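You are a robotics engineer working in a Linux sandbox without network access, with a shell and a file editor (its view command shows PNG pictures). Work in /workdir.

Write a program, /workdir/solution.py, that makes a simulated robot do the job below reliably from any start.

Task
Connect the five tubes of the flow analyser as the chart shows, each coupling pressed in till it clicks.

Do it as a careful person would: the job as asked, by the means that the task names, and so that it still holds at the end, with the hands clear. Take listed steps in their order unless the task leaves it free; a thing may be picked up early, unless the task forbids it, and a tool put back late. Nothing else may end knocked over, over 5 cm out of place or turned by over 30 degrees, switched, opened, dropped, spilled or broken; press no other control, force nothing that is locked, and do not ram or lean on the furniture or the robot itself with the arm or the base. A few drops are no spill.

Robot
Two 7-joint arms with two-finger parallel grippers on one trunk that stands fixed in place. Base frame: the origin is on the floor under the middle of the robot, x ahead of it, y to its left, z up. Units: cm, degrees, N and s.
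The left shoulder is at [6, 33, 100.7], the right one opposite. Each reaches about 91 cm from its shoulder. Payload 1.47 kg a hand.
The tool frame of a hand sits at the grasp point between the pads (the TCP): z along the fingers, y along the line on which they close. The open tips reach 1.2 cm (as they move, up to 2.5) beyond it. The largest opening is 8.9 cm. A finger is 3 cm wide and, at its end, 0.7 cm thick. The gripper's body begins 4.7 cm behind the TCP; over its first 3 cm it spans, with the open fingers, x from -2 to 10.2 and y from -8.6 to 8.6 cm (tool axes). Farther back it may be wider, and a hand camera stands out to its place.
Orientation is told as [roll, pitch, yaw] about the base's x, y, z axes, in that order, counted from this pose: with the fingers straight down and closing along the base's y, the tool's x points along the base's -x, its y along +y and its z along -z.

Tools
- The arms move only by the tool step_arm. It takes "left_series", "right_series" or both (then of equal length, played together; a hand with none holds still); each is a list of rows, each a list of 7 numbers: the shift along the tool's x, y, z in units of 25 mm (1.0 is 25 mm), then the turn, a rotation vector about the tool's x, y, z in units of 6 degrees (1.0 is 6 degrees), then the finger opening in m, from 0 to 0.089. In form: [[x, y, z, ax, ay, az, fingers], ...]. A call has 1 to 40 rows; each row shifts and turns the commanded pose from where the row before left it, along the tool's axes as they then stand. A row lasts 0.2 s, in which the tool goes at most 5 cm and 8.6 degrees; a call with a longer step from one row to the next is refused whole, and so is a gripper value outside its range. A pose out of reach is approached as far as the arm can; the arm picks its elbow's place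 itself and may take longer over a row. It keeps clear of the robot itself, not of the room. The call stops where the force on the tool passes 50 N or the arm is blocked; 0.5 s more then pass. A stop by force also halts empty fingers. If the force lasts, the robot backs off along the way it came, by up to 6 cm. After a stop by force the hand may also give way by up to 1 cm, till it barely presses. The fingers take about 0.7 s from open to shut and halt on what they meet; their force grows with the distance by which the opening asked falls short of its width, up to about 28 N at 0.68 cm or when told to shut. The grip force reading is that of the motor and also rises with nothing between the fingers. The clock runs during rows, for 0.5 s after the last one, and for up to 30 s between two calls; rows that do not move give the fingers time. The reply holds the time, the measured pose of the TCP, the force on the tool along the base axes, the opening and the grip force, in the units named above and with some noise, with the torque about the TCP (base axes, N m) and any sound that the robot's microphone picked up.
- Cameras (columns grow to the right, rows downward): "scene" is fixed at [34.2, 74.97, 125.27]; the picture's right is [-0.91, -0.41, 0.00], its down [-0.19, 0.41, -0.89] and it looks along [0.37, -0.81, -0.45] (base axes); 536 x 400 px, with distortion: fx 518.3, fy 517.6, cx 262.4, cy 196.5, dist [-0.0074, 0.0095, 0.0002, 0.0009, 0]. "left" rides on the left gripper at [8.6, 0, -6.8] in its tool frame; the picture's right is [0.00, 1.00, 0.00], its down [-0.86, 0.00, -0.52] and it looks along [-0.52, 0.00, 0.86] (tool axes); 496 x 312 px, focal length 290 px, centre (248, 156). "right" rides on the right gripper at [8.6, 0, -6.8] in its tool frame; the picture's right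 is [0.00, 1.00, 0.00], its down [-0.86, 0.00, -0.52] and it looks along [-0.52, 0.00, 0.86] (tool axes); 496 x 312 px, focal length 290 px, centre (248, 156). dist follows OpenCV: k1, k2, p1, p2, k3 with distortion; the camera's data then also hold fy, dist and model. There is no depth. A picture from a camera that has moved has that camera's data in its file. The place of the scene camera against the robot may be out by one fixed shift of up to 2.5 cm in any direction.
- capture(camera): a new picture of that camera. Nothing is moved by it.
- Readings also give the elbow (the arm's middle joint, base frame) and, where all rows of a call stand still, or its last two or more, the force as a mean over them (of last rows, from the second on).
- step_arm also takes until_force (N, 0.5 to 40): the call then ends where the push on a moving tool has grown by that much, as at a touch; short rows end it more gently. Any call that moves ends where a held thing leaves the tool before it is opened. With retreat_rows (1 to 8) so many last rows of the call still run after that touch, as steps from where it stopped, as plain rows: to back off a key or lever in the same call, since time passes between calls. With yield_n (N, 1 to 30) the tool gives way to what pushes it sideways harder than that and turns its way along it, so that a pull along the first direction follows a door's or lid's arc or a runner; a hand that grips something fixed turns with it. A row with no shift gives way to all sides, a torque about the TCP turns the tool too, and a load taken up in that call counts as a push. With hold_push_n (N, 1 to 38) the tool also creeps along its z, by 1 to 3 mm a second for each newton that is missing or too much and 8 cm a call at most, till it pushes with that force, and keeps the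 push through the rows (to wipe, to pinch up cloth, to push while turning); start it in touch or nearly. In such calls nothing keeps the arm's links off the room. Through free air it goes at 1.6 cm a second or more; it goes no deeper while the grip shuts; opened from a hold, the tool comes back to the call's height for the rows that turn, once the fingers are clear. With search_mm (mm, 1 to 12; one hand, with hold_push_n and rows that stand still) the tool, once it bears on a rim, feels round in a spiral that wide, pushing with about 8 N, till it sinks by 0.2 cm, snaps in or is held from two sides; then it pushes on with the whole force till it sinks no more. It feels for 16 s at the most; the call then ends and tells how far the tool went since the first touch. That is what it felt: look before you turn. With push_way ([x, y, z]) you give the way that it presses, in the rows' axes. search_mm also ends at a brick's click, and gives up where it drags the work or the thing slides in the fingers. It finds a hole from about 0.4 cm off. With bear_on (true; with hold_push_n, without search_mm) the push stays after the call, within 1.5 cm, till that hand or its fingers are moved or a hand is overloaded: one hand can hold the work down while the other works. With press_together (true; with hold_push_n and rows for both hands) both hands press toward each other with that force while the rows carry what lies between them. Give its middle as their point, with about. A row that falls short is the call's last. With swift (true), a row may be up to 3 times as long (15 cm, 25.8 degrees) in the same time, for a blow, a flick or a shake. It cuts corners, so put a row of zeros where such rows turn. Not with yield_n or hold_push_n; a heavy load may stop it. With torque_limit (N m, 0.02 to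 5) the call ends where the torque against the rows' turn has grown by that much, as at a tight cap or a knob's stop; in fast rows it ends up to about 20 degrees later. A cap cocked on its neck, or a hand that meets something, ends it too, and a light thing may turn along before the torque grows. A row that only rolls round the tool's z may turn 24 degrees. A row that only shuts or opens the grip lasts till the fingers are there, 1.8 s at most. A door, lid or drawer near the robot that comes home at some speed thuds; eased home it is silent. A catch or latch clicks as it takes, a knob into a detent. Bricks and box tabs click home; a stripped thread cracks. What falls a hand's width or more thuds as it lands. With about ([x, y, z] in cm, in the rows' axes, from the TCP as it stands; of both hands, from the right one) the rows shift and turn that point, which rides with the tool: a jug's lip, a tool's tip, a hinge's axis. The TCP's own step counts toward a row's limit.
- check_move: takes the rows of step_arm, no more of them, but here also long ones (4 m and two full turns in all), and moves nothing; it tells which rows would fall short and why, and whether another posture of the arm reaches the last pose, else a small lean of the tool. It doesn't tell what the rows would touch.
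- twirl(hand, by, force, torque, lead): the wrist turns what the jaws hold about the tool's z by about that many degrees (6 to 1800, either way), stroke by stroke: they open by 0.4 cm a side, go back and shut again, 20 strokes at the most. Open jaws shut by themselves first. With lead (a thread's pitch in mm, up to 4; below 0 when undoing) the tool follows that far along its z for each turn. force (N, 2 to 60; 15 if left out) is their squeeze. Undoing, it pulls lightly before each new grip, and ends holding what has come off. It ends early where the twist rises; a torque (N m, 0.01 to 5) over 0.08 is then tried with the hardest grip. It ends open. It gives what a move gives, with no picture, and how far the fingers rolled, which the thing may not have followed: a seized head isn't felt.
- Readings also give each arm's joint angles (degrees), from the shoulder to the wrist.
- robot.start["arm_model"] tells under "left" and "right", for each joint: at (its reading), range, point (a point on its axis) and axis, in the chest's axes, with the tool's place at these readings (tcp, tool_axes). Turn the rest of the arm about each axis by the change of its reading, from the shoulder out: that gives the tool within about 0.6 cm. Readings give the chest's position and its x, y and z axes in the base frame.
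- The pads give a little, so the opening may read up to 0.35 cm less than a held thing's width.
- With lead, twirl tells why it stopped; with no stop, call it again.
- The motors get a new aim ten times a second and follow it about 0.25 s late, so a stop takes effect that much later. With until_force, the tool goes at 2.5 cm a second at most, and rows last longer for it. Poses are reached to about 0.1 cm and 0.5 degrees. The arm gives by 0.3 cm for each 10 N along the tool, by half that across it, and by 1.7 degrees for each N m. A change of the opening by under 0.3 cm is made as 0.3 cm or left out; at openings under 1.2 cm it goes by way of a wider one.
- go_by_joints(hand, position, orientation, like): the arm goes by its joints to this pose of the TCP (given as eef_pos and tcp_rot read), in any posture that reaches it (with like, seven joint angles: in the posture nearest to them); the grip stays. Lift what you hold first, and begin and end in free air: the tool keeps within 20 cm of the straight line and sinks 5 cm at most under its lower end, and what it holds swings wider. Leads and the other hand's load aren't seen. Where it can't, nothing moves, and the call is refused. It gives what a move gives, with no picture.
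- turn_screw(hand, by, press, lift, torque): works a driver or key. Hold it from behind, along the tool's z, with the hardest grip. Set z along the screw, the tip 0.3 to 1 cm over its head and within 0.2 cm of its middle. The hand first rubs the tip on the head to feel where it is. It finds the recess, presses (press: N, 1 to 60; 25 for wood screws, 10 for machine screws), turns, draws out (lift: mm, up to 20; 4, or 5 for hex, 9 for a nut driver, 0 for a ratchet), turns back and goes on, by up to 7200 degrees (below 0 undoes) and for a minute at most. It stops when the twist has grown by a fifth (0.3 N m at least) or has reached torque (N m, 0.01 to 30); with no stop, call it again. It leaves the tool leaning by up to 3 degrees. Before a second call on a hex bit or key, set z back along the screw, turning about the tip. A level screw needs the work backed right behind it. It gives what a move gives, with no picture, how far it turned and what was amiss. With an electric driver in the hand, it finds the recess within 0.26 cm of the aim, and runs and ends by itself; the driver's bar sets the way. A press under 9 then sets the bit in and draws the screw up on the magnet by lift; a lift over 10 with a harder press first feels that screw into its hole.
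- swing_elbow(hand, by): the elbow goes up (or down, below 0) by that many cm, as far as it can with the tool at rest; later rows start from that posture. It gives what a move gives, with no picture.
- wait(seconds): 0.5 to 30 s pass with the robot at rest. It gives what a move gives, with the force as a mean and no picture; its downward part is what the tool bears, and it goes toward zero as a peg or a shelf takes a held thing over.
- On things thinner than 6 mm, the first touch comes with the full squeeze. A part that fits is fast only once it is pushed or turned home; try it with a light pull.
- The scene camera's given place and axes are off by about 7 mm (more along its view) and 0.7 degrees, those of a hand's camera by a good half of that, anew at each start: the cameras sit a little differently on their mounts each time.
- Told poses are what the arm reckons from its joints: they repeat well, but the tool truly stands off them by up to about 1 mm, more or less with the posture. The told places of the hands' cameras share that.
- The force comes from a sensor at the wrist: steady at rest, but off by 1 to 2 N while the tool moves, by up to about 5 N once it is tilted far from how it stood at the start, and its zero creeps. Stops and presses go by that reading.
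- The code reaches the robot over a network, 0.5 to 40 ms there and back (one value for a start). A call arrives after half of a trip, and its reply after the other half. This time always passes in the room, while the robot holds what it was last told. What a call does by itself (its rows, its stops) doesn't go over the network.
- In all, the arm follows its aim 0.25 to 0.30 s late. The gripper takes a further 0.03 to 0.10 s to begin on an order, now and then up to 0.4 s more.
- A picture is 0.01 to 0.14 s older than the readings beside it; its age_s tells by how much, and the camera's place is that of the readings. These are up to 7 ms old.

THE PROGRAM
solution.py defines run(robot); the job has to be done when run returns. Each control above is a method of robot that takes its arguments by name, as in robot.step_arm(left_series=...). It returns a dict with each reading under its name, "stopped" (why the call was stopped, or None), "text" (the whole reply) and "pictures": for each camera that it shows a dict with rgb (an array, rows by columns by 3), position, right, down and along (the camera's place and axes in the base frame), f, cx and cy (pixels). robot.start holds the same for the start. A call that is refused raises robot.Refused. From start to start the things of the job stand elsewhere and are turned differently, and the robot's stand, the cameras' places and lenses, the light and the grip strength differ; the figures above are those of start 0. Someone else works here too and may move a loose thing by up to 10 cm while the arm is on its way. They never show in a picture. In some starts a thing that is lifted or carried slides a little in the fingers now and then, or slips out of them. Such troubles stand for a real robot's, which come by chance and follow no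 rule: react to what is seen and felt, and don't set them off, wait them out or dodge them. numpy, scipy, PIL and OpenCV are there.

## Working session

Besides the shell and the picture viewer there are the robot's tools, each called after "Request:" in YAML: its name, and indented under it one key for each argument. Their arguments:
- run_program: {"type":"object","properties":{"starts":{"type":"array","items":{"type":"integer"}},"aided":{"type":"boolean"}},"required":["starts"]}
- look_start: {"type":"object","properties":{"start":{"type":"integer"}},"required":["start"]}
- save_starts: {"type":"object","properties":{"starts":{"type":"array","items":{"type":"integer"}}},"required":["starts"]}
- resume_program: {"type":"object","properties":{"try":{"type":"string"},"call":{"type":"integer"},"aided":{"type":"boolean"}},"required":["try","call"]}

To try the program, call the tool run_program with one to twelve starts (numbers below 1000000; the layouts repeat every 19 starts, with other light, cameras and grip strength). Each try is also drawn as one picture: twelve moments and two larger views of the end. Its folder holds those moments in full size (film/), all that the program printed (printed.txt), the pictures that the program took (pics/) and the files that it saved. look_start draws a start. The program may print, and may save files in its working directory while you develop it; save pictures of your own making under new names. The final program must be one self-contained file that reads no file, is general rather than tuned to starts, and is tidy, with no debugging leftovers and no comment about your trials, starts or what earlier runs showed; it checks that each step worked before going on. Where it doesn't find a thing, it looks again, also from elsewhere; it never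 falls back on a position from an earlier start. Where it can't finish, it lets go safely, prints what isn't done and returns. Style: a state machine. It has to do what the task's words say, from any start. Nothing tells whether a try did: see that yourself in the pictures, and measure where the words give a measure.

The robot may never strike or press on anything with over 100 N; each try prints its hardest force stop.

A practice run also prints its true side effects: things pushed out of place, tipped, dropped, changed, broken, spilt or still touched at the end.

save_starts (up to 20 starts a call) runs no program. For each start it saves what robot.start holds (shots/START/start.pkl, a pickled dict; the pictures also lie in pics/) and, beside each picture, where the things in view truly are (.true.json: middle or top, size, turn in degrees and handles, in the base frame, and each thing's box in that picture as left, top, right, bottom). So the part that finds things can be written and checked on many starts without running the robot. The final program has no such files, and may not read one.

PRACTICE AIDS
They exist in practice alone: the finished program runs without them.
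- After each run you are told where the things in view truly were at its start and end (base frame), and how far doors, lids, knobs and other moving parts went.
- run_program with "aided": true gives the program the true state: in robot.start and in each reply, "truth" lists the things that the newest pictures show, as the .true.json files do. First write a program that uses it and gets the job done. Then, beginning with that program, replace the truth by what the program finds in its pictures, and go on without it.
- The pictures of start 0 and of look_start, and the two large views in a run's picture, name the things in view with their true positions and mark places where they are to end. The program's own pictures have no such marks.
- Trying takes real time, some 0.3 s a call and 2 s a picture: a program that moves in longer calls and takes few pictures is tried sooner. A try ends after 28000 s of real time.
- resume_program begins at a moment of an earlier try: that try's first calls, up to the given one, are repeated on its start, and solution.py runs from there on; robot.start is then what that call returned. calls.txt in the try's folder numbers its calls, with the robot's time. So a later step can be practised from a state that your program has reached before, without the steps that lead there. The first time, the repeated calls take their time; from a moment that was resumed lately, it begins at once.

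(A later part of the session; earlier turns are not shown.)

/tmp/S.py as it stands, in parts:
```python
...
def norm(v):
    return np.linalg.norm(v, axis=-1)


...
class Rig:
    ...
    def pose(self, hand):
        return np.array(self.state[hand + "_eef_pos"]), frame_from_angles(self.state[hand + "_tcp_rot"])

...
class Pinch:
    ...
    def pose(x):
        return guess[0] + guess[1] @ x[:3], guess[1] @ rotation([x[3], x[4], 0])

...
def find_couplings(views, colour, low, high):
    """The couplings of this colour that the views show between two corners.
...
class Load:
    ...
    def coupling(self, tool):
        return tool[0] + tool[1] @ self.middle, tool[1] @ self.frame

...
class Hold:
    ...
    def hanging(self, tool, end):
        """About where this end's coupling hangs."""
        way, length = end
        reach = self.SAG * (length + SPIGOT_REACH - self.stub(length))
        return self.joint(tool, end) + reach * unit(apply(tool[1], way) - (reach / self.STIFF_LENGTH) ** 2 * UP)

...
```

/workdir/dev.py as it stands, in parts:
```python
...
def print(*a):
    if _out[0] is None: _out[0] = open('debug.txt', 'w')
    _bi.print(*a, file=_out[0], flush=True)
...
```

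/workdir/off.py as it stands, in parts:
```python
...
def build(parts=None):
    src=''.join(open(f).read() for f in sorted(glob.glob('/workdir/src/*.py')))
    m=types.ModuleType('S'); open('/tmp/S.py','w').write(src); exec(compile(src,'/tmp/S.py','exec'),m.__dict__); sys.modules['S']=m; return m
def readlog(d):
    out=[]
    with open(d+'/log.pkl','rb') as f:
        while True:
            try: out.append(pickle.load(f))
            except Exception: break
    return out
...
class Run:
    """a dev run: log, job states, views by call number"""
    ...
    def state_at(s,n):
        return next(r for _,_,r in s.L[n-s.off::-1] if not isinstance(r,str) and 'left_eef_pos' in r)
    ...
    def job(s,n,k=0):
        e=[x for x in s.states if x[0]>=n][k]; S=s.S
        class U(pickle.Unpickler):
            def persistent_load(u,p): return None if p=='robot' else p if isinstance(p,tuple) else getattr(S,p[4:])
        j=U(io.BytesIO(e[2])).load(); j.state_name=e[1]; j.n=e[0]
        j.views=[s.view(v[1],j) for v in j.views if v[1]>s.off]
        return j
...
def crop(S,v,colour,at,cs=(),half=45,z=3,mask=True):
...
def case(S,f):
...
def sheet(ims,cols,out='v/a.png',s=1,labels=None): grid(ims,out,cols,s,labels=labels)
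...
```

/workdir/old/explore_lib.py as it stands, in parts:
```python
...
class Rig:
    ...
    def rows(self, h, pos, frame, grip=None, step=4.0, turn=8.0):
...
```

View /workdir/v/a.png

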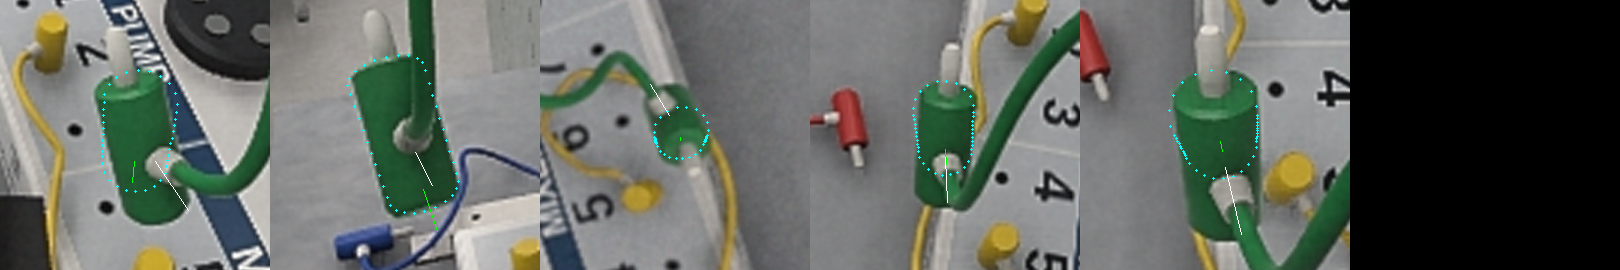

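```bash
cd /workdir; cat mkcases.py t_find.py; ls v/cases | wc -l; du -sh v/cases runs; df -h . | tail -1; python3 - <<'E'
from off import *
L=readlog('runs/020_start57'); print([t for t in L[183][2]['truth'] if 'green coup' in t['name']])
E
```

```text
"""collects inspect episodes (raw) into v/cases/*.pkl"""
from off import *
S=build(); os.makedirs('v/cases',exist_ok=True)
for name in sys.argv[1:]:
    R=Run(S,name)
    for i,(n,st,_) in enumerate(R.states[:-1]):
        if st!='inspect': continue
        j=R.job(n,[x[1] for x in R.states if x[0]>=n].index(st)); h=j.hold
        ns=[m for m in range(n+1,R.states[i+1][0]+1) if R.L[m][0]=='capture']
        if len(ns)<3: continue
        if R.states[i+2:] and R.states[i+2][1]=='take' and R.states[i+2][0]==R.states[i+1][0]: more=[m for m in range(R.states[i+2][0]+1,(R.states[i+3:] or [(len(R.L)-1,)])[0][0]+1) if R.L[m][0]=='capture'][:2]
        else: more=[]
        raw=[(m,R.L[m][1]['camera'],R.L[m][2]['pictures'][R.L[m][1]['camera']],{k:v for k,v in R.state_at(m).items() if k not in('pictures','truth','text')},R.L[m][2].get('truth')) for m in ns+more]
        tool=j.rig.pose(h.hand)
        pickle.dump(dict(raw=raw,count=len(ns),colour=h.colour,hand=h.hand,place=tool[0]+tool[1]@getattr(h,'point',np.zeros(3)),cams={k:(c.gains,c.mount) for k,c in j.rig.cameras.items()},
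            A=(j.analyser.middle,j.analyser.turn),boxes=j.rig.room.boxes,seated=j.seated,prior=j.coupling),open('v/cases/%s_%03d.pkl'%(name.replace('start',''),n),'wb'))
from off import *
import time
S=build(); rows=[]; ims=[]; lab=[]; part=int(sys.argv[1]) if len(sys.argv)>1 else None
for i,f in enumerate(sorted(glob.glob('v/cases/*.pkl'))):
    if part is not None and i%2!=part: continue
    c=case(S,f); free=[t for t in c.true if S.norm(np.array(t['centre'])-c.place)>2.5 and t['centre'][2]>82]
    V=c.views[:3]; V=[v for v in V if v.camera.hand==c.hand]+[v for v in V if v.camera.hand!=c.hand]
    vis=[t for t in free if all(v.shows(p) and v.sample(v.fingers,p[None])[0]<.5 for v in V[1:] for p in [v.project(np.array(t['centre']))[0]])]
    t0=time.time(); F=S.find_couplings(V,c.colour,c.place-[13,13,33],c.place+[13,13,6]); dt=time.time()-t0
    F=[x for x in F if S.norm(x[0][0]-c.place)>2]
    for x in F:
        if all(S.norm(np.array(t['centre'])-x[0][0])>1.6 for t in c.true): print(c.name,'GHOST',x[0][0],x[1:])
    for t in vis:
        x=[x for x in F if S.norm(np.array(t['centre'])-x[0][0])<1.6]
        if not x: print(c.name,c.colour,'MISS'); rows.append((0,0,0,0,dt)); cs=[]
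        else:
            (m,fr),sure,wit=x[0]; e=S.norm(m+0.3*fr[:,0]+0.62*fr[:,2]-t['centre']); y=abs((np.degrees(S.bearing(fr[:,1]))-t['yaw']+90)%180-90)
            rows.append((1,e,sure,wit,dt)); cs=[(m,fr)]
            if e<0.5: continue
            print(c.name,c.colour,'BAD e%.2f yaw%.0f sure%.1f wit%.1f'%(e,y,sure,wit))
        for v in V: ims.append(crop(S,v,c.colour,t['centre'],cs,half=30,z=3,mask=not cs)); lab.append(c.name)
r=np.array(rows); ok=r[:,0]>0; print('n',len(r),'found',ok.sum(),'err',np.percentile(r[ok,1],[50,90]),'sure',np.percentile(r[ok,2],[10,50]),'wit',np.percentile(r[ok,3],[10,50]),'time',r[:,4].mean())
if ims: sheet(ims[:45],9,'v/a%s.png'%(part if part is not None else ''),0.85,lab)
122
257M	v/cases
2.8G	runs
/dev/vda        252G  4.5G   77G   6% /
[{'name': 'green coupling', 'centre': [63.2, -0.4, 96.2], 'size': [1.5, 2.1, 4.3], 'yaw': -170.0, 'tilt': 142, 'foot_top_z': [93.9, 98.5]}, {'name': 'green coupling', 'centre': [68.3, 1.6, 121.7], 'size': [1.5, 2.1, 4.3], 'yaw': -12.0, 'tilt': 39, 'foot_top_z': [119.6, 123.9]}]
```

```bash
cd /workdir; export OMP_NUM_THREADS=1; mkdir -p v/cases_old; mv v/cases/* v/cases_old/; cat > mkcases.py <<'E'
"""collects inspect episodes (raw) into v/cases/*.pkl"""
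from off import *
S=build(); os.makedirs('v/cases',exist_ok=True)
for name in sys.argv[1:]:
    R=Run(S,name)
    for i,(n,st,_) in enumerate(R.states[:-1]):
        if st!='inspect': continue
        j=R.job(n,[x[1] for x in R.states if x[0]>=n].index(st)); h=j.hold
        ns=[m for m in range(n+1,R.states[i+1][0]+1) if R.L[m][0]=='capture']
        if len(ns)<3: continue
        k=next((k for k in range(i+1,min(i+4,len(R.states))) if R.states[k][1]=='take' and R.states[k][0]==R.states[i+1][0]),None)
        more=[m for m in range(R.states[k][0]+1,(R.states[k+1:] or [(len(R.L)-1,)])[0][0]+1) if R.L[m][0]=='capture'][:2] if k else []
        raw=[(m,R.L[m][1]['camera'],R.L[m][2]['pictures'][R.L[m][1]['camera']],{k:v for k,v in R.state_at(m).items() if k not in('pictures','truth','text')},R.L[m][2].get('truth')) for m in ns+more]
        tool=j.rig.pose(h.hand)
        pickle.dump(dict(raw=raw,count=len(ns),colour=h.colour,hand=h.hand,place=tool[0]+tool[1]@h.point,cams={k:(c.gains,c.mount) for k,c in j.rig.cameras.items()},
            A=(j.analyser.middle,j.analyser.turn),boxes=j.rig.room.boxes,seated=j.seated,prior=j.coupling,guess=j.coupling[0] if j.coupling else h.hanging(tool,h.ends[0]),length=h.ends[0][1]),open('v/cases/%s_%03d.pkl'%(name.replace('start',''),n),'wb'))
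E
python3 mkcases.py 019_start0 019_start39 019_start42 020_start57 020_start59 020_start63; ls v/cases | wc -l
cat > t_find.py <<'E'
"""t_find.py PART [-v]: the finder on each recorded inspect, with 3, 4, ... views"""
from off import *
import time
S=build(); rows=[]; ims=[]; lab=[]; part=int(sys.argv[1])
def judge(c,pose):
    m,fr=pose; t=min(c.true,key=lambda t:S.norm(np.array(t['centre'])-m),default=None)
    if t is None: return 9,99
    e=S.norm(m+0.3*fr[:,0]+0.62*fr[:,2]-t['centre']); return e,abs(np.degrees(np.arccos(-fr[2,2]))-t.get('tilt',0))
for i,f in enumerate(sorted(glob.glob('v/cases/*.pkl'))):
    if i%2!=part: continue
    c=case(S,f); V=c.views; V=[V[2],V[0],V[1]]+V[3:] if V[2].camera.hand==c.hand else V
    leeway=6+0.4*c.length; span=np.minimum(leeway,[13,13,17]); o=[]; bad=False
    for k in range(3,len(V)+1):
        t0=time.process_time(); F=S.find_couplings(V[:k],c.colour,c.guess-span,c.guess+span,*([c.prior] if S.find_couplings.__code__.co_argcount>4 else [])); dt=time.process_time()-t0
        F=[x for x in F if S.norm(x[0][0]-c.place)>3.3 and S.norm(x[0][0]-c.guess)<leeway]
        x=min(F,key=lambda f:S.norm(f[0][0]-c.guess)-6*f[2],default=None)
        if x is None: o.append('-'); rows.append((k,-1,0,0,dt)); continue
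        e,a=judge(c,x[0]); good=e<0.55 and a<15; rows.append((k,good,x[2],x[1],dt)); o.append('%s%.1f/%.1f'%('' if good else 'BAD(e%.1f a%.0f)'%(e,a),x[2],x[1]))
        if not good and x[2]>1.7 and not bad:
            bad=True
            for v in V[:4]+[None]*(4-len(V)): ims.append(crop(S,v,c.colour,x[0][0],[x[0]],half=36,z=3,mask=False) if v else ims[-1]*0); lab.append(c.name)
    if bad or rows[-1][1]!=1 or '-v' in sys.argv: print(c.name,c.colour[0],'prior' if c.prior else '',' '.join(o))
r=np.array(rows)
for k in (3,4,5):
    x=r[r[:,0]==k]; print(k,'n',len(x),'good',(x[:,1]==1).sum(),'bad',(x[:,1]==0).sum(),'support good',np.percentile(x[x[:,1]==1,2],[5,25,50]),'bad',np.sort(x[x[:,1]==0,2])[-5:],'time %.1f'%x[:,4].mean())
if ims: sheet(ims[:32],8,'v/a%d.png'%part,0.85,lab)
E
(python3 t_find.py 0 > /tmp/p0.txt 2>&1 &  python3 t_find.py 1 > /tmp/p1.txt 2>&1; wait); cat /tmp/p0.txt /tmp/p1.txt | sort
```

```text
98
019_0_048 y  BAD(e0.7 a15)1.9/0.2 2.9/4.0
019_0_375 b  BAD(e1.3 a15)1.8/0.4
019_39_046 r  - BAD(e1.3 a49)1.7/0.0 - -
019_39_086 r prior - BAD(e0.3 a48)1.8/0.1 2.9/1.4
019_39_159 b  BAD(e1.2 a22)2.2/1.6 2.9/1.5
019_39_352 y  - - - - -
019_42_096 b  BAD(e1.4 a4)2.0/0.5
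019_42_171 y prior - - -
019_42_340 g  BAD(e1.2 a151)1.8/0.6 2.4/1.5 2.6/1.7 3.3/2.1 4.2/2.4
020_57_179 g prior BAD(e1.6 a133)2.1/3.1
020_57_376 g  - - - - -
020_59_155 g  BAD(e0.3 a39)1.9/0.3 BAD(e1.4 a3)2.4/2.2 4.1/5.9
020_59_523 y  BAD(e0.7 a2)1.8/0.1 2.4/1.1 3.2/2.0
020_59_558 y  - BAD(e1.2 a65)2.2/0.1 2.8/3.8
020_63_170 y  BAD(e1.0 a0)1.8/0.8 2.8/1.4
020_63_256 y  - BAD(e0.6 a6)2.0/3.0 BAD(e1.5 a8)1.8/0.2 3.0/3.4
020_63_278 y prior BAD(e0.6 a1)2.3/3.8
3 n 49 good 37 bad 8 support good [1.88 2.36 2.58] bad [1.81 1.84 1.87 1.93 2.03] time 0.6
3 n 49 good 38 bad 5 support good [1.89 2.08 2.37] bad [1.32 1.75 2.05 2.2  2.33] time 0.6
4 n 28 good 23 bad 2 support good [2.43 2.77 3.35] bad [1.76 2.4 ] time 0.8
4 n 33 good 27 bad 3 support good [2.44 2.89 3.04] bad [1.68 1.98 2.18] time 1.0
5 n 9 good 6 bad 0 support good [2.66 3.17 4.  ] bad [] time 0.9
5 n 9 good 6 bad 1 support good [2.86 2.97 3.16] bad [1.85] time 1.5
```

View /workdir/v/a0.png

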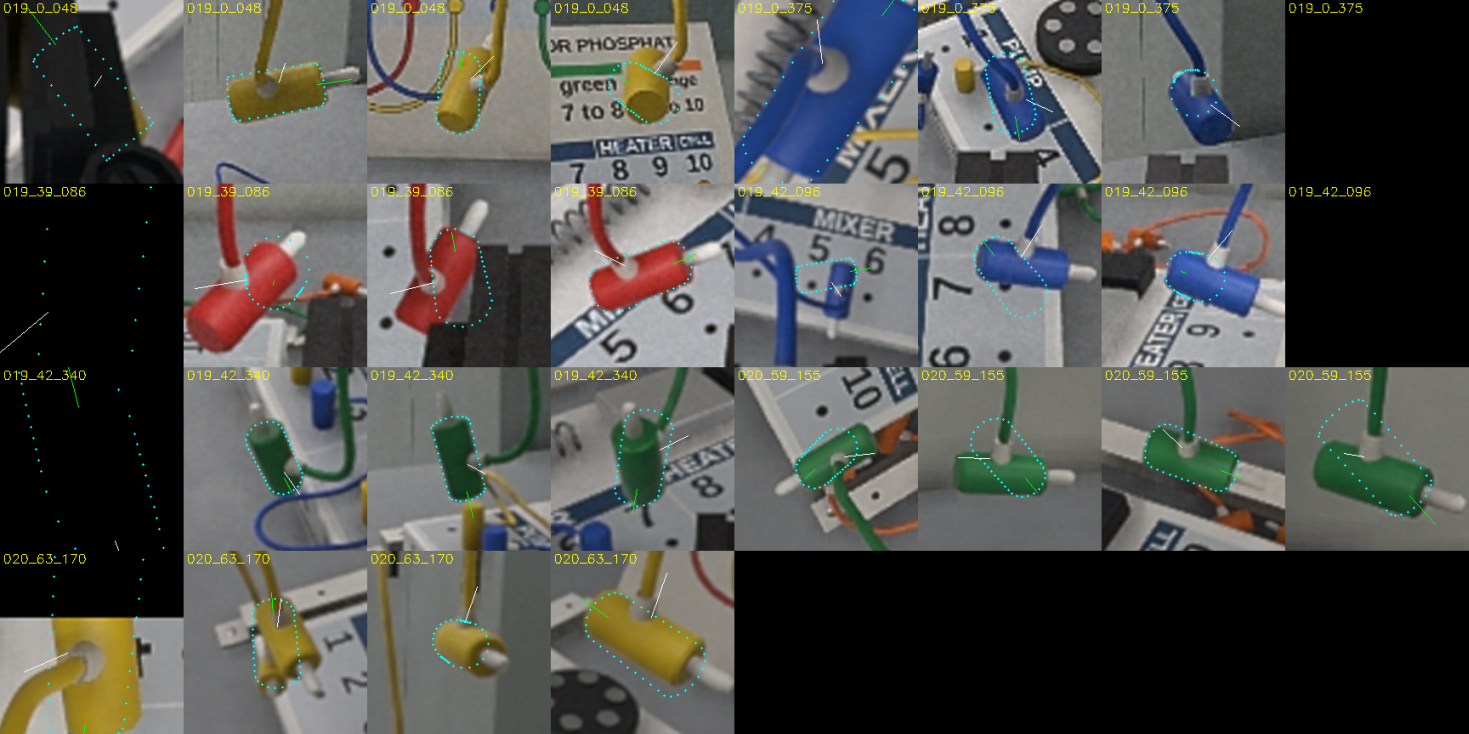

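View /workdir/v/a1.png

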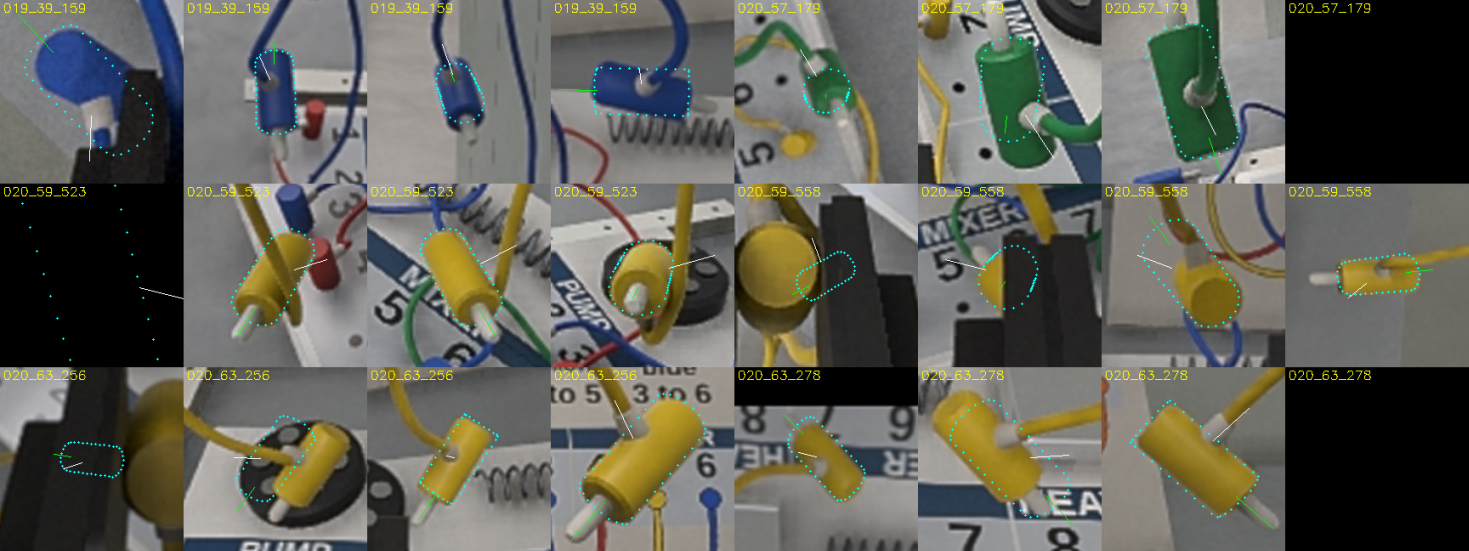

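```bash
cd /workdir && wc -l src/* && ls runs
```

```text
    62 src/00_head.py
   100 src/10_math.py
   188 src/20_arm.py
   244 src/30_rig.py
   126 src/40_view.py
   167 src/45_analyser.py
   215 src/50_tubes.py
   264 src/55_couplings.py
   719 src/60_job.py
  2085 total
002_start0
003_start0
004_start0
005_start0
006_start0
007_start0
008_start0
009_start0
010_start7
011_start0
012_start19
012_start26
013_start38
013_start39
013_start40
013_start41
013_start42
013_start43
014_start44
014_start45
014_start46
014_start47
014_start48
014_start49
014_start50
014_start51
014_start52
014_start53
014_start54
014_start55
015_start56
016_start0
016_start39
016_start41
017_start0
017_start39
017_start41
018_start0
018_start39
018_start42
019_start0
019_start39
019_start42
020_start57
020_start59
020_start63
```

```bash
cd /workdir && cat src/55_couplings*
```

```text
# ---------------------------------------------------------------- couplings
# A coupling's pose is the middle of its body and a frame: z the way its pin points, x the way its spigot does.

GOOD_FIT = 0.72


def outline(middle, axis, eye):
    """Points on the outline of a coupling's body as the eye sees it, and a weight for each."""
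    along = ((eye - middle) * axis).sum(-1, keepdims=True)
    across = eye - middle - along * axis
    edge = np.arccos(np.minimum(1, BODY_RADIUS / (norm(across) + 1e-9)))[..., None]
    arc, ones = np.linspace(-0.9, 0.9, 10), np.ones(10)
    flank = np.minimum(1, edge / 0.8) * ones
    angles, levels, weights = [], [], []
    for end in (-1, 1):
        facing = end * along > BODY_HALF
        angles += [np.where(facing, np.pi + arc * (np.pi - edge), arc * edge), end * edge * ones]
        levels += [end * ones, arc]
        weights += [np.where(facing, 1, flank), flank]
    angles, levels, weights = (np.concatenate(part, axis=-1) for part in (angles, levels, weights))
    first, axis = unit(across)[..., None, :], axis[..., None, :]
    rim = np.cos(angles)[..., None] * first + np.sin(angles)[..., None] * np.cross(axis, first)
    return middle[..., None, :] + BODY_HALF * levels[:, None] * axis + BODY_RADIUS * rim, weights


def misfits(view, colour, middle, axis, slack=0.0):
    """How many pixels the points of the body's outline lie outside the colour's edge, and a weight for each."""
    points, weights = outline(middle, axis, view.eye)
    pixels = view.project(points)[0] + slack
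    return view.sample(view.edges(colour), pixels), weights * view.shows(pixels) * (1 - view.sample(view.fingers, pixels))


def fit_body(views, colour, guess, spread):
    """The pose near the guess whose outline fits the views, and the share of the outline that fits in each.

    spread tells how far off the guess may be: along its x, y and z, and round its x and y.
    """
    spread = np.concatenate([spread, np.full(2 * len(views) - 2, 1.5)])

    def pose(x):
        return guess[0] + guess[1] @ x[:3], guess[1] @ rotation([x[3], x[4], 0])

    def measure(x):
        middle, frame = pose(x)
        slacks = np.append(x[5:], [0, 0]).reshape(-1, 2)
        return np.array([misfits(v, colour, middle, frame[:, 2], s) for v, s in zip(views, slacks)]).swapaxes(0, 1)

    def errors(x, weights, scale):
        off = measure(x)[0] / scale
        return np.concatenate([(0.7 * weights * np.sign(off) * np.sqrt(np.log1p(off ** 2))).ravel(), x / spread])

    x = np.zeros(len(spread))
    for scale in (2.5, 1.0):
        x = least_squares(errors, x, args=(measure(x)[1], scale), x_scale=spread, max_nfev=15, ftol=1e-3).x
    off, weights = measure(x)
    whole = np.array([outline(pose(x)[0], pose(x)[1][:, 2], view.eye)[1].sum() for view in views])
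    leeway = np.array([[max(1.3, 0.07 * view.focal / norm(pose(x)[0] - view.eye))] for view in views])
    return pose(x), (weights * (np.abs(off) < leeway)).sum(axis=1) / np.maximum(weights.sum(axis=1), 0.7 * whole)


def meets_body(eye, rays, middle, axis, margin=0.0):
    """How far each unit ray from the eye goes till it meets the body (infinite if it misses), and whether it meets a face."""
    start = eye - middle
    height, climb = (start * axis).sum(-1), (rays * axis).sum(-1) + 1e-9
    a, b = 1 - climb ** 2 + 1e-9, (start * rays).sum(-1) - height * climb
    spread = b ** 2 - a * ((start ** 2).sum(-1) - height ** 2 - (BODY_RADIUS + margin) ** 2)
    root, half = np.sqrt(np.maximum(spread, 0)), (BODY_HALF + margin) / np.abs(climb)
    wall, face = (-b - root) / a, -height / climb - half
    enters, leaves = np.maximum(wall, face), np.minimum((root - b) / a, half - height / climb)
    return np.where((spread > 0) & (enters < leaves), enters, np.inf), face > wall


def stub_evidence(view, colour, coupling, roots, ways, pale, coloured=()):
    """How well the view shows stubs that stick out of the body from these roots: pale at some distances, coloured at others."""
    middle, axis = coupling[0], coupling[1][:, 2]
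    tint = view.tint(colour)
    typical = np.median(view.sample(tint, view.project(middle + np.linspace(-1.2, 1.2, 9)[:, None] * axis)[0]))
    points = roots[:, None] + ways[:, None] * np.array([*pale, *coloured])[:, None]
    rays, distance = unit(points - view.eye), norm(points - view.eye)
    across = unit(np.cross(rays, ways[:, None]))[..., None, :] * np.array([-0.52, -0.15, 0, 0.15, 0.52])[:, None]
    pixels = view.project(points[..., None, :] + across)[0]
    hue, grey = np.minimum(1, view.sample(tint, pixels) / max(typical, 0.2)), view.sample(view.grey, pixels)
    inner, outer = (meets_body(view.eye, rays, middle, axis, margin)[0] for margin in (-0.08, 0.1))
    shown = view.shows(pixels[..., 2, :]) * (1 - view.sample(view.fingers, pixels[..., 2, :]))
    in_front, clear = np.isfinite(inner) & (inner > distance), np.isinf(outer)
    hole = np.interp(hue[..., ::4].max(axis=-1) - hue[..., 1:4].min(axis=-1), [0.1, 0.5], [-0.7, 2])
    contrast = np.abs(grey[..., 1:4, None] - grey[..., None, ::4]).min(axis=-1).max(axis=-1) / grey.mean(axis=-1)
    stub = np.interp(contrast, [0.03, 0.2], [-0.6, 0.8]) - 1.2 * np.clip(2 * hue[..., 2] - 0.8, 0, 1)
    tube = np.interp(hue[..., 1:4].max(axis=-1), [0.25, 0.65], [-1.3, 1.3])
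    evidence = shown * np.where(np.arange(points.shape[1]) < len(pale), in_front * hole + clear * stub, clear * tube)
    return evidence.sum(axis=1) / len(pale)


def oriented(views, colour, coupling):
    """The coupling's pose, turned so that its pin and its spigot are where the views show them; and how sure that is."""
    turns = about(UP, np.linspace(-np.pi, np.pi, 72, endpoint=False))
    frames = coupling[1] @ np.concatenate([turns, about(X, np.pi) @ turns])
    pins, ways = frames[:, :, 2], frames[:, :, 0]
    score = 0.3 * ways[:, 2]
    for view in views:
        seen, (share,) = fit_body([view], colour, coupling, [0.15, 0.15, 0.15, 0.01, 0.01])
        pin = stub_evidence(view, colour, seen, seen[0] + BODY_HALF * pins, pins, (0.15, 0.4, 0.65, 0.9))
        spigot = stub_evidence(view, colour, seen, seen[0] - SPIGOT_OFFSET * pins, ways, (0.87, 1.03, 1.2), (1.5, 1.7))
        score += np.interp(share, [0.2, 0.6], [0, 1]) * (pin + spigot)
    score = ndimage.uniform_filter1d(score.reshape(2, -1), 3, mode="wrap").ravel()
    best = frames[score.argmax()]
    rivals = (pins @ best[:, 2] < 0) | (ways @ best[:, 0] < 0.75)
    return (coupling[0], best), score.max() - score[rivals].max()


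def find_couplings(views, colour, low, high):
    """The couplings of this colour that the views show between two corners.

    Each comes with how sure its orientation is, and with its support: about the number of views that show all its outline.
    """
    grid = np.stack(np.meshgrid(*(np.arange(a, b, 0.45) for a, b in zip(low, high))), axis=-1).reshape(-1, 3)
    score, solid = np.zeros(len(grid)), np.zeros(len(grid))
    for view in views:
        pixels, distance = view.project(grid)
        inside = -view.sample(view.edges(colour), pixels) * distance / view.focal
        shown = view.shows(pixels) & (view.sample(view.blind(colour), pixels) < 0.5)
        score += np.interp(inside, [-0.3, 0.3, 0.65, 1.0, 1.5], [-0.6, 0, 1, 1, 0]) * shown
        solid += shown & (inside > 0.4) & (inside < 1.3)
        hopeful = score > -0.7
        grid, score, solid = grid[hopeful], score[hopeful], solid[hopeful]
    grid, score = (part[(solid >= 2) & (score > 0.8)] for part in (grid, score))
    rise = np.linspace(0, 0.997, 100)[:, None]
    axes = np.repeat(np.sqrt(1 - rise ** 2) * heading(2.4 * np.arange(100)) - rise * UP, 24, axis=0)
    found = []
    for _ in range(4):
        if not len(grid):
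            break
        near = np.flatnonzero((norm(grid - grid[score.argmax()]) < 1.7) & (score > 0.6 * score.max()))
        middles = grid[np.resize(near, len(axes))] + 0.2 * np.sin(np.outer(np.arange(len(axes)), [1.1, 1.7, 2.3]))
        cost = 0.0
        for view in views:
            off, weights = misfits(view, colour, middles, axes)
            off *= norm(middles - view.eye)[:, None] / view.focal
            cost += (weights * np.interp(off, [-0.4, 0, 0.4], [0, -1, 0.7])).sum(axis=1)
        fits = []
        while len(fits) < 3 and not any(np.sum(shares > GOOD_FIT) == len(views) for _, shares in fits):
            best = cost.argmin()
            cost[(np.abs(axes @ axes[best]) > 0.88) & (norm(middles - middles[best]) < 1.2)] = np.inf
            fits.append(fit_body(views, colour, (middles[best], frame_from(axes[best], UP)), [1, 1, 1, 0.5, 0.5]))
        coupling, shares = max(fits, key=lambda fit: fit[1].sum())
        spent = norm(grid - grid[score.argmax()]) < 1.2
        if np.sort(shares)[-2] > 0.5 and shares.sum() > 1.25:
            found.append((*oriented(views, colour, coupling), shares.sum()))
            spent |= norm(grid - coupling[0]) < 2.2
        grid, score = grid[~spent], score[~spent]
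    return found


def shows_coupling(views, colour, place):
    """Whether two or more of the views show something of this colour and as thick as a coupling at this place."""
    depths = [-v.sample(v.edges(colour), pixels) * distance / v.focal * v.shows(pixels)
              for v in views for pixels, distance in [v.project(place[None])]]
    return np.sum(np.array(depths) > 0.35) >= 2


def grip_pose(coupling, slant, turn):
    """The tool pose that holds a coupling by its top end, with its spigot in the gap between the fingers.

    The fingers slant from its axis toward the side of the hand's camera; turn is 0 where the spigot is on that side too.
    """
    middle, frame = coupling
    fingers = frame @ about(UP, turn) @ about(Y, slant)
    tips = middle + (1 - np.abs(np.sin(slant)))[..., None] * frame[..., 2]
    return tips - apply(fingers, FINGER_TIP * UP - np.multiply.outer(np.clip(2 * slant, -0.5, 0.5), X)), fingers


def upright(port, height, ways):
    """The poses of a coupling with its pin's tip this high over the port and its spigot heading these ways."""
    return np.tile(port + (height + TIP_OFFSET) * UP, (len(ways), 1)), frame_from(-UP, heading(ways))


class Load:
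    """A coupling in a hand, with its pose in the tool frame."""

    def __init__(self, hand, colour, tool, coupling):
        self.hand, self.colour = hand, colour
        self.middle = (coupling[0] - tool[0]) @ tool[1] * [1, 0, 1]
        self.frame = frame_from(coupling[1][:, 2] @ tool[1] * [1, 0, 1], coupling[1][:, 0] @ tool[1])

    def coupling(self, tool):
        return tool[0] + tool[1] @ self.middle, tool[1] @ self.frame

    def tool(self, coupling):
        frame = coupling[1] @ self.frame.T
        return coupling[0] - apply(frame, self.middle), frame

    def measure(self, view, random, least):
        """Tells how far the body has slid, by a view of this hand's camera; and corrects the pose if that is this much."""
        eye, count = (view.eye - view.tool[0]) @ view.tool[1], 3000
        sights = (self.middle - eye) @ about(Y, np.linspace(-0.27, 0.27, 120))
        rays = unit(sights[:, None] + np.outer([-0.6, -0.48, -0.36, 0.36, 0.48, 0.6], Y)).reshape(-1, 3)
        tint = view.sample(view.tint(self.colour), view.project(view.eye + rays @ view.tool[1].T)[0])
        coloured = np.interp(tint / max(0.3, np.percentile(tint, 90)), [0.25, 0.5], [0, 1])
        slides = random.normal(0, 1, (count, 3)) * random.choice([0.15, 0.3, 0.5], (count, 1))
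        frames = about(Y, 0.25 * slides[:, 1]) @ self.frame
        middles = self.middle + slides * [1, 0, 1] + 0.8 * (frames[:, :, 2] - self.frame[:, 2])
        distance, face = meets_body(eye, rays, middles[:, None], frames[:, None, :, 2])
        score = (np.isfinite(distance) * (coloured - np.where(face, 0.5, 1.2) * (1 - coloured))).sum(axis=1)
        weights = np.exp((score - score.max()) / 5)
        slide = weights @ middles / weights.sum() - self.middle
        if norm(slide) > least:
            self.middle, self.frame = self.middle + slide, frame_from(weights @ frames[:, :, 2], self.frame[:, 0])
        return norm(slide)

    def hold(self):
        """The tube as it hangs from this coupling."""
        return Hold(self.hand, self.colour, self.middle, [(self.frame[:, 0], TUBE_LENGTH + SPIGOT_REACH)], self)


class Hold:
    """A tube that hangs from a hand, which pinches it or holds one of its couplings, the load.

    Each free end is taken for a stiff arm on a springy joint just outside the fingers, which its coupling's weight bends.
    """

    STIFF_LENGTH, SAG = 6.0, 0.9

    def __init__(self, hand, colour, point, ends, load=None):
        """point is where the tube is held, and ends has the way and the length of each free end, in the tool frame."""
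        self.hand, self.colour, self.point, self.ends, self.load = hand, colour, point, ends, load

    @property
    def longest(self):
        return max(length for _, length in self.ends)

    def place(self, tool):
        return tool[0] + apply(tool[1], self.point)

    @staticmethod
    def stub(length):
        return np.interp(length, [4, 14], [2.0, 3.5])

    def joint(self, tool, end):
        way, length = end
        return self.place(tool) + self.stub(length) * apply(tool[1], way)

    def hanging(self, tool, end):
        """About where this end's coupling hangs."""
        way, length = end
        reach = self.SAG * (length + SPIGOT_REACH - self.stub(length))
        return self.joint(tool, end) + reach * unit(apply(tool[1], way) - (reach / self.STIFF_LENGTH) ** 2 * UP)

    def strands(self, tool):
        """Points along the free ends."""
        return np.concatenate([np.linspace(self.joint(tool, end), self.hanging(tool, end), 10, axis=-2) for end in self.ends], axis=-2)

    def swung(self, coupling, start, goals):
        """Where the first end's coupling comes to hang as the hand goes from start to each goal."""
        end, turn = self.ends[0], goals[1] @ start[1].T
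        arm = coupling[0] - self.joint(start, end)
        droop, way = (norm(arm) / self.STIFF_LENGTH) ** 2, unit(arm)
        stretch = droop * -way[2] + np.sqrt(max(0, 1 - droop ** 2 * (1 - way[2] ** 2)))
        trust = np.interp(droop, [0.8, 2.5], [1, 0])
        unloaded = unit(trust * unit(stretch * way + droop * UP) + (1 - trust) * start[1] @ end[0])
        before, after = unit(unloaded - droop * UP), unit(turn @ unloaded - droop * UP)
        turn = tipping(turn @ unloaded, after) @ turn @ tipping(before, unloaded)
        return self.joint(goals, end) + turn @ arm, turn @ coupling[1]
```

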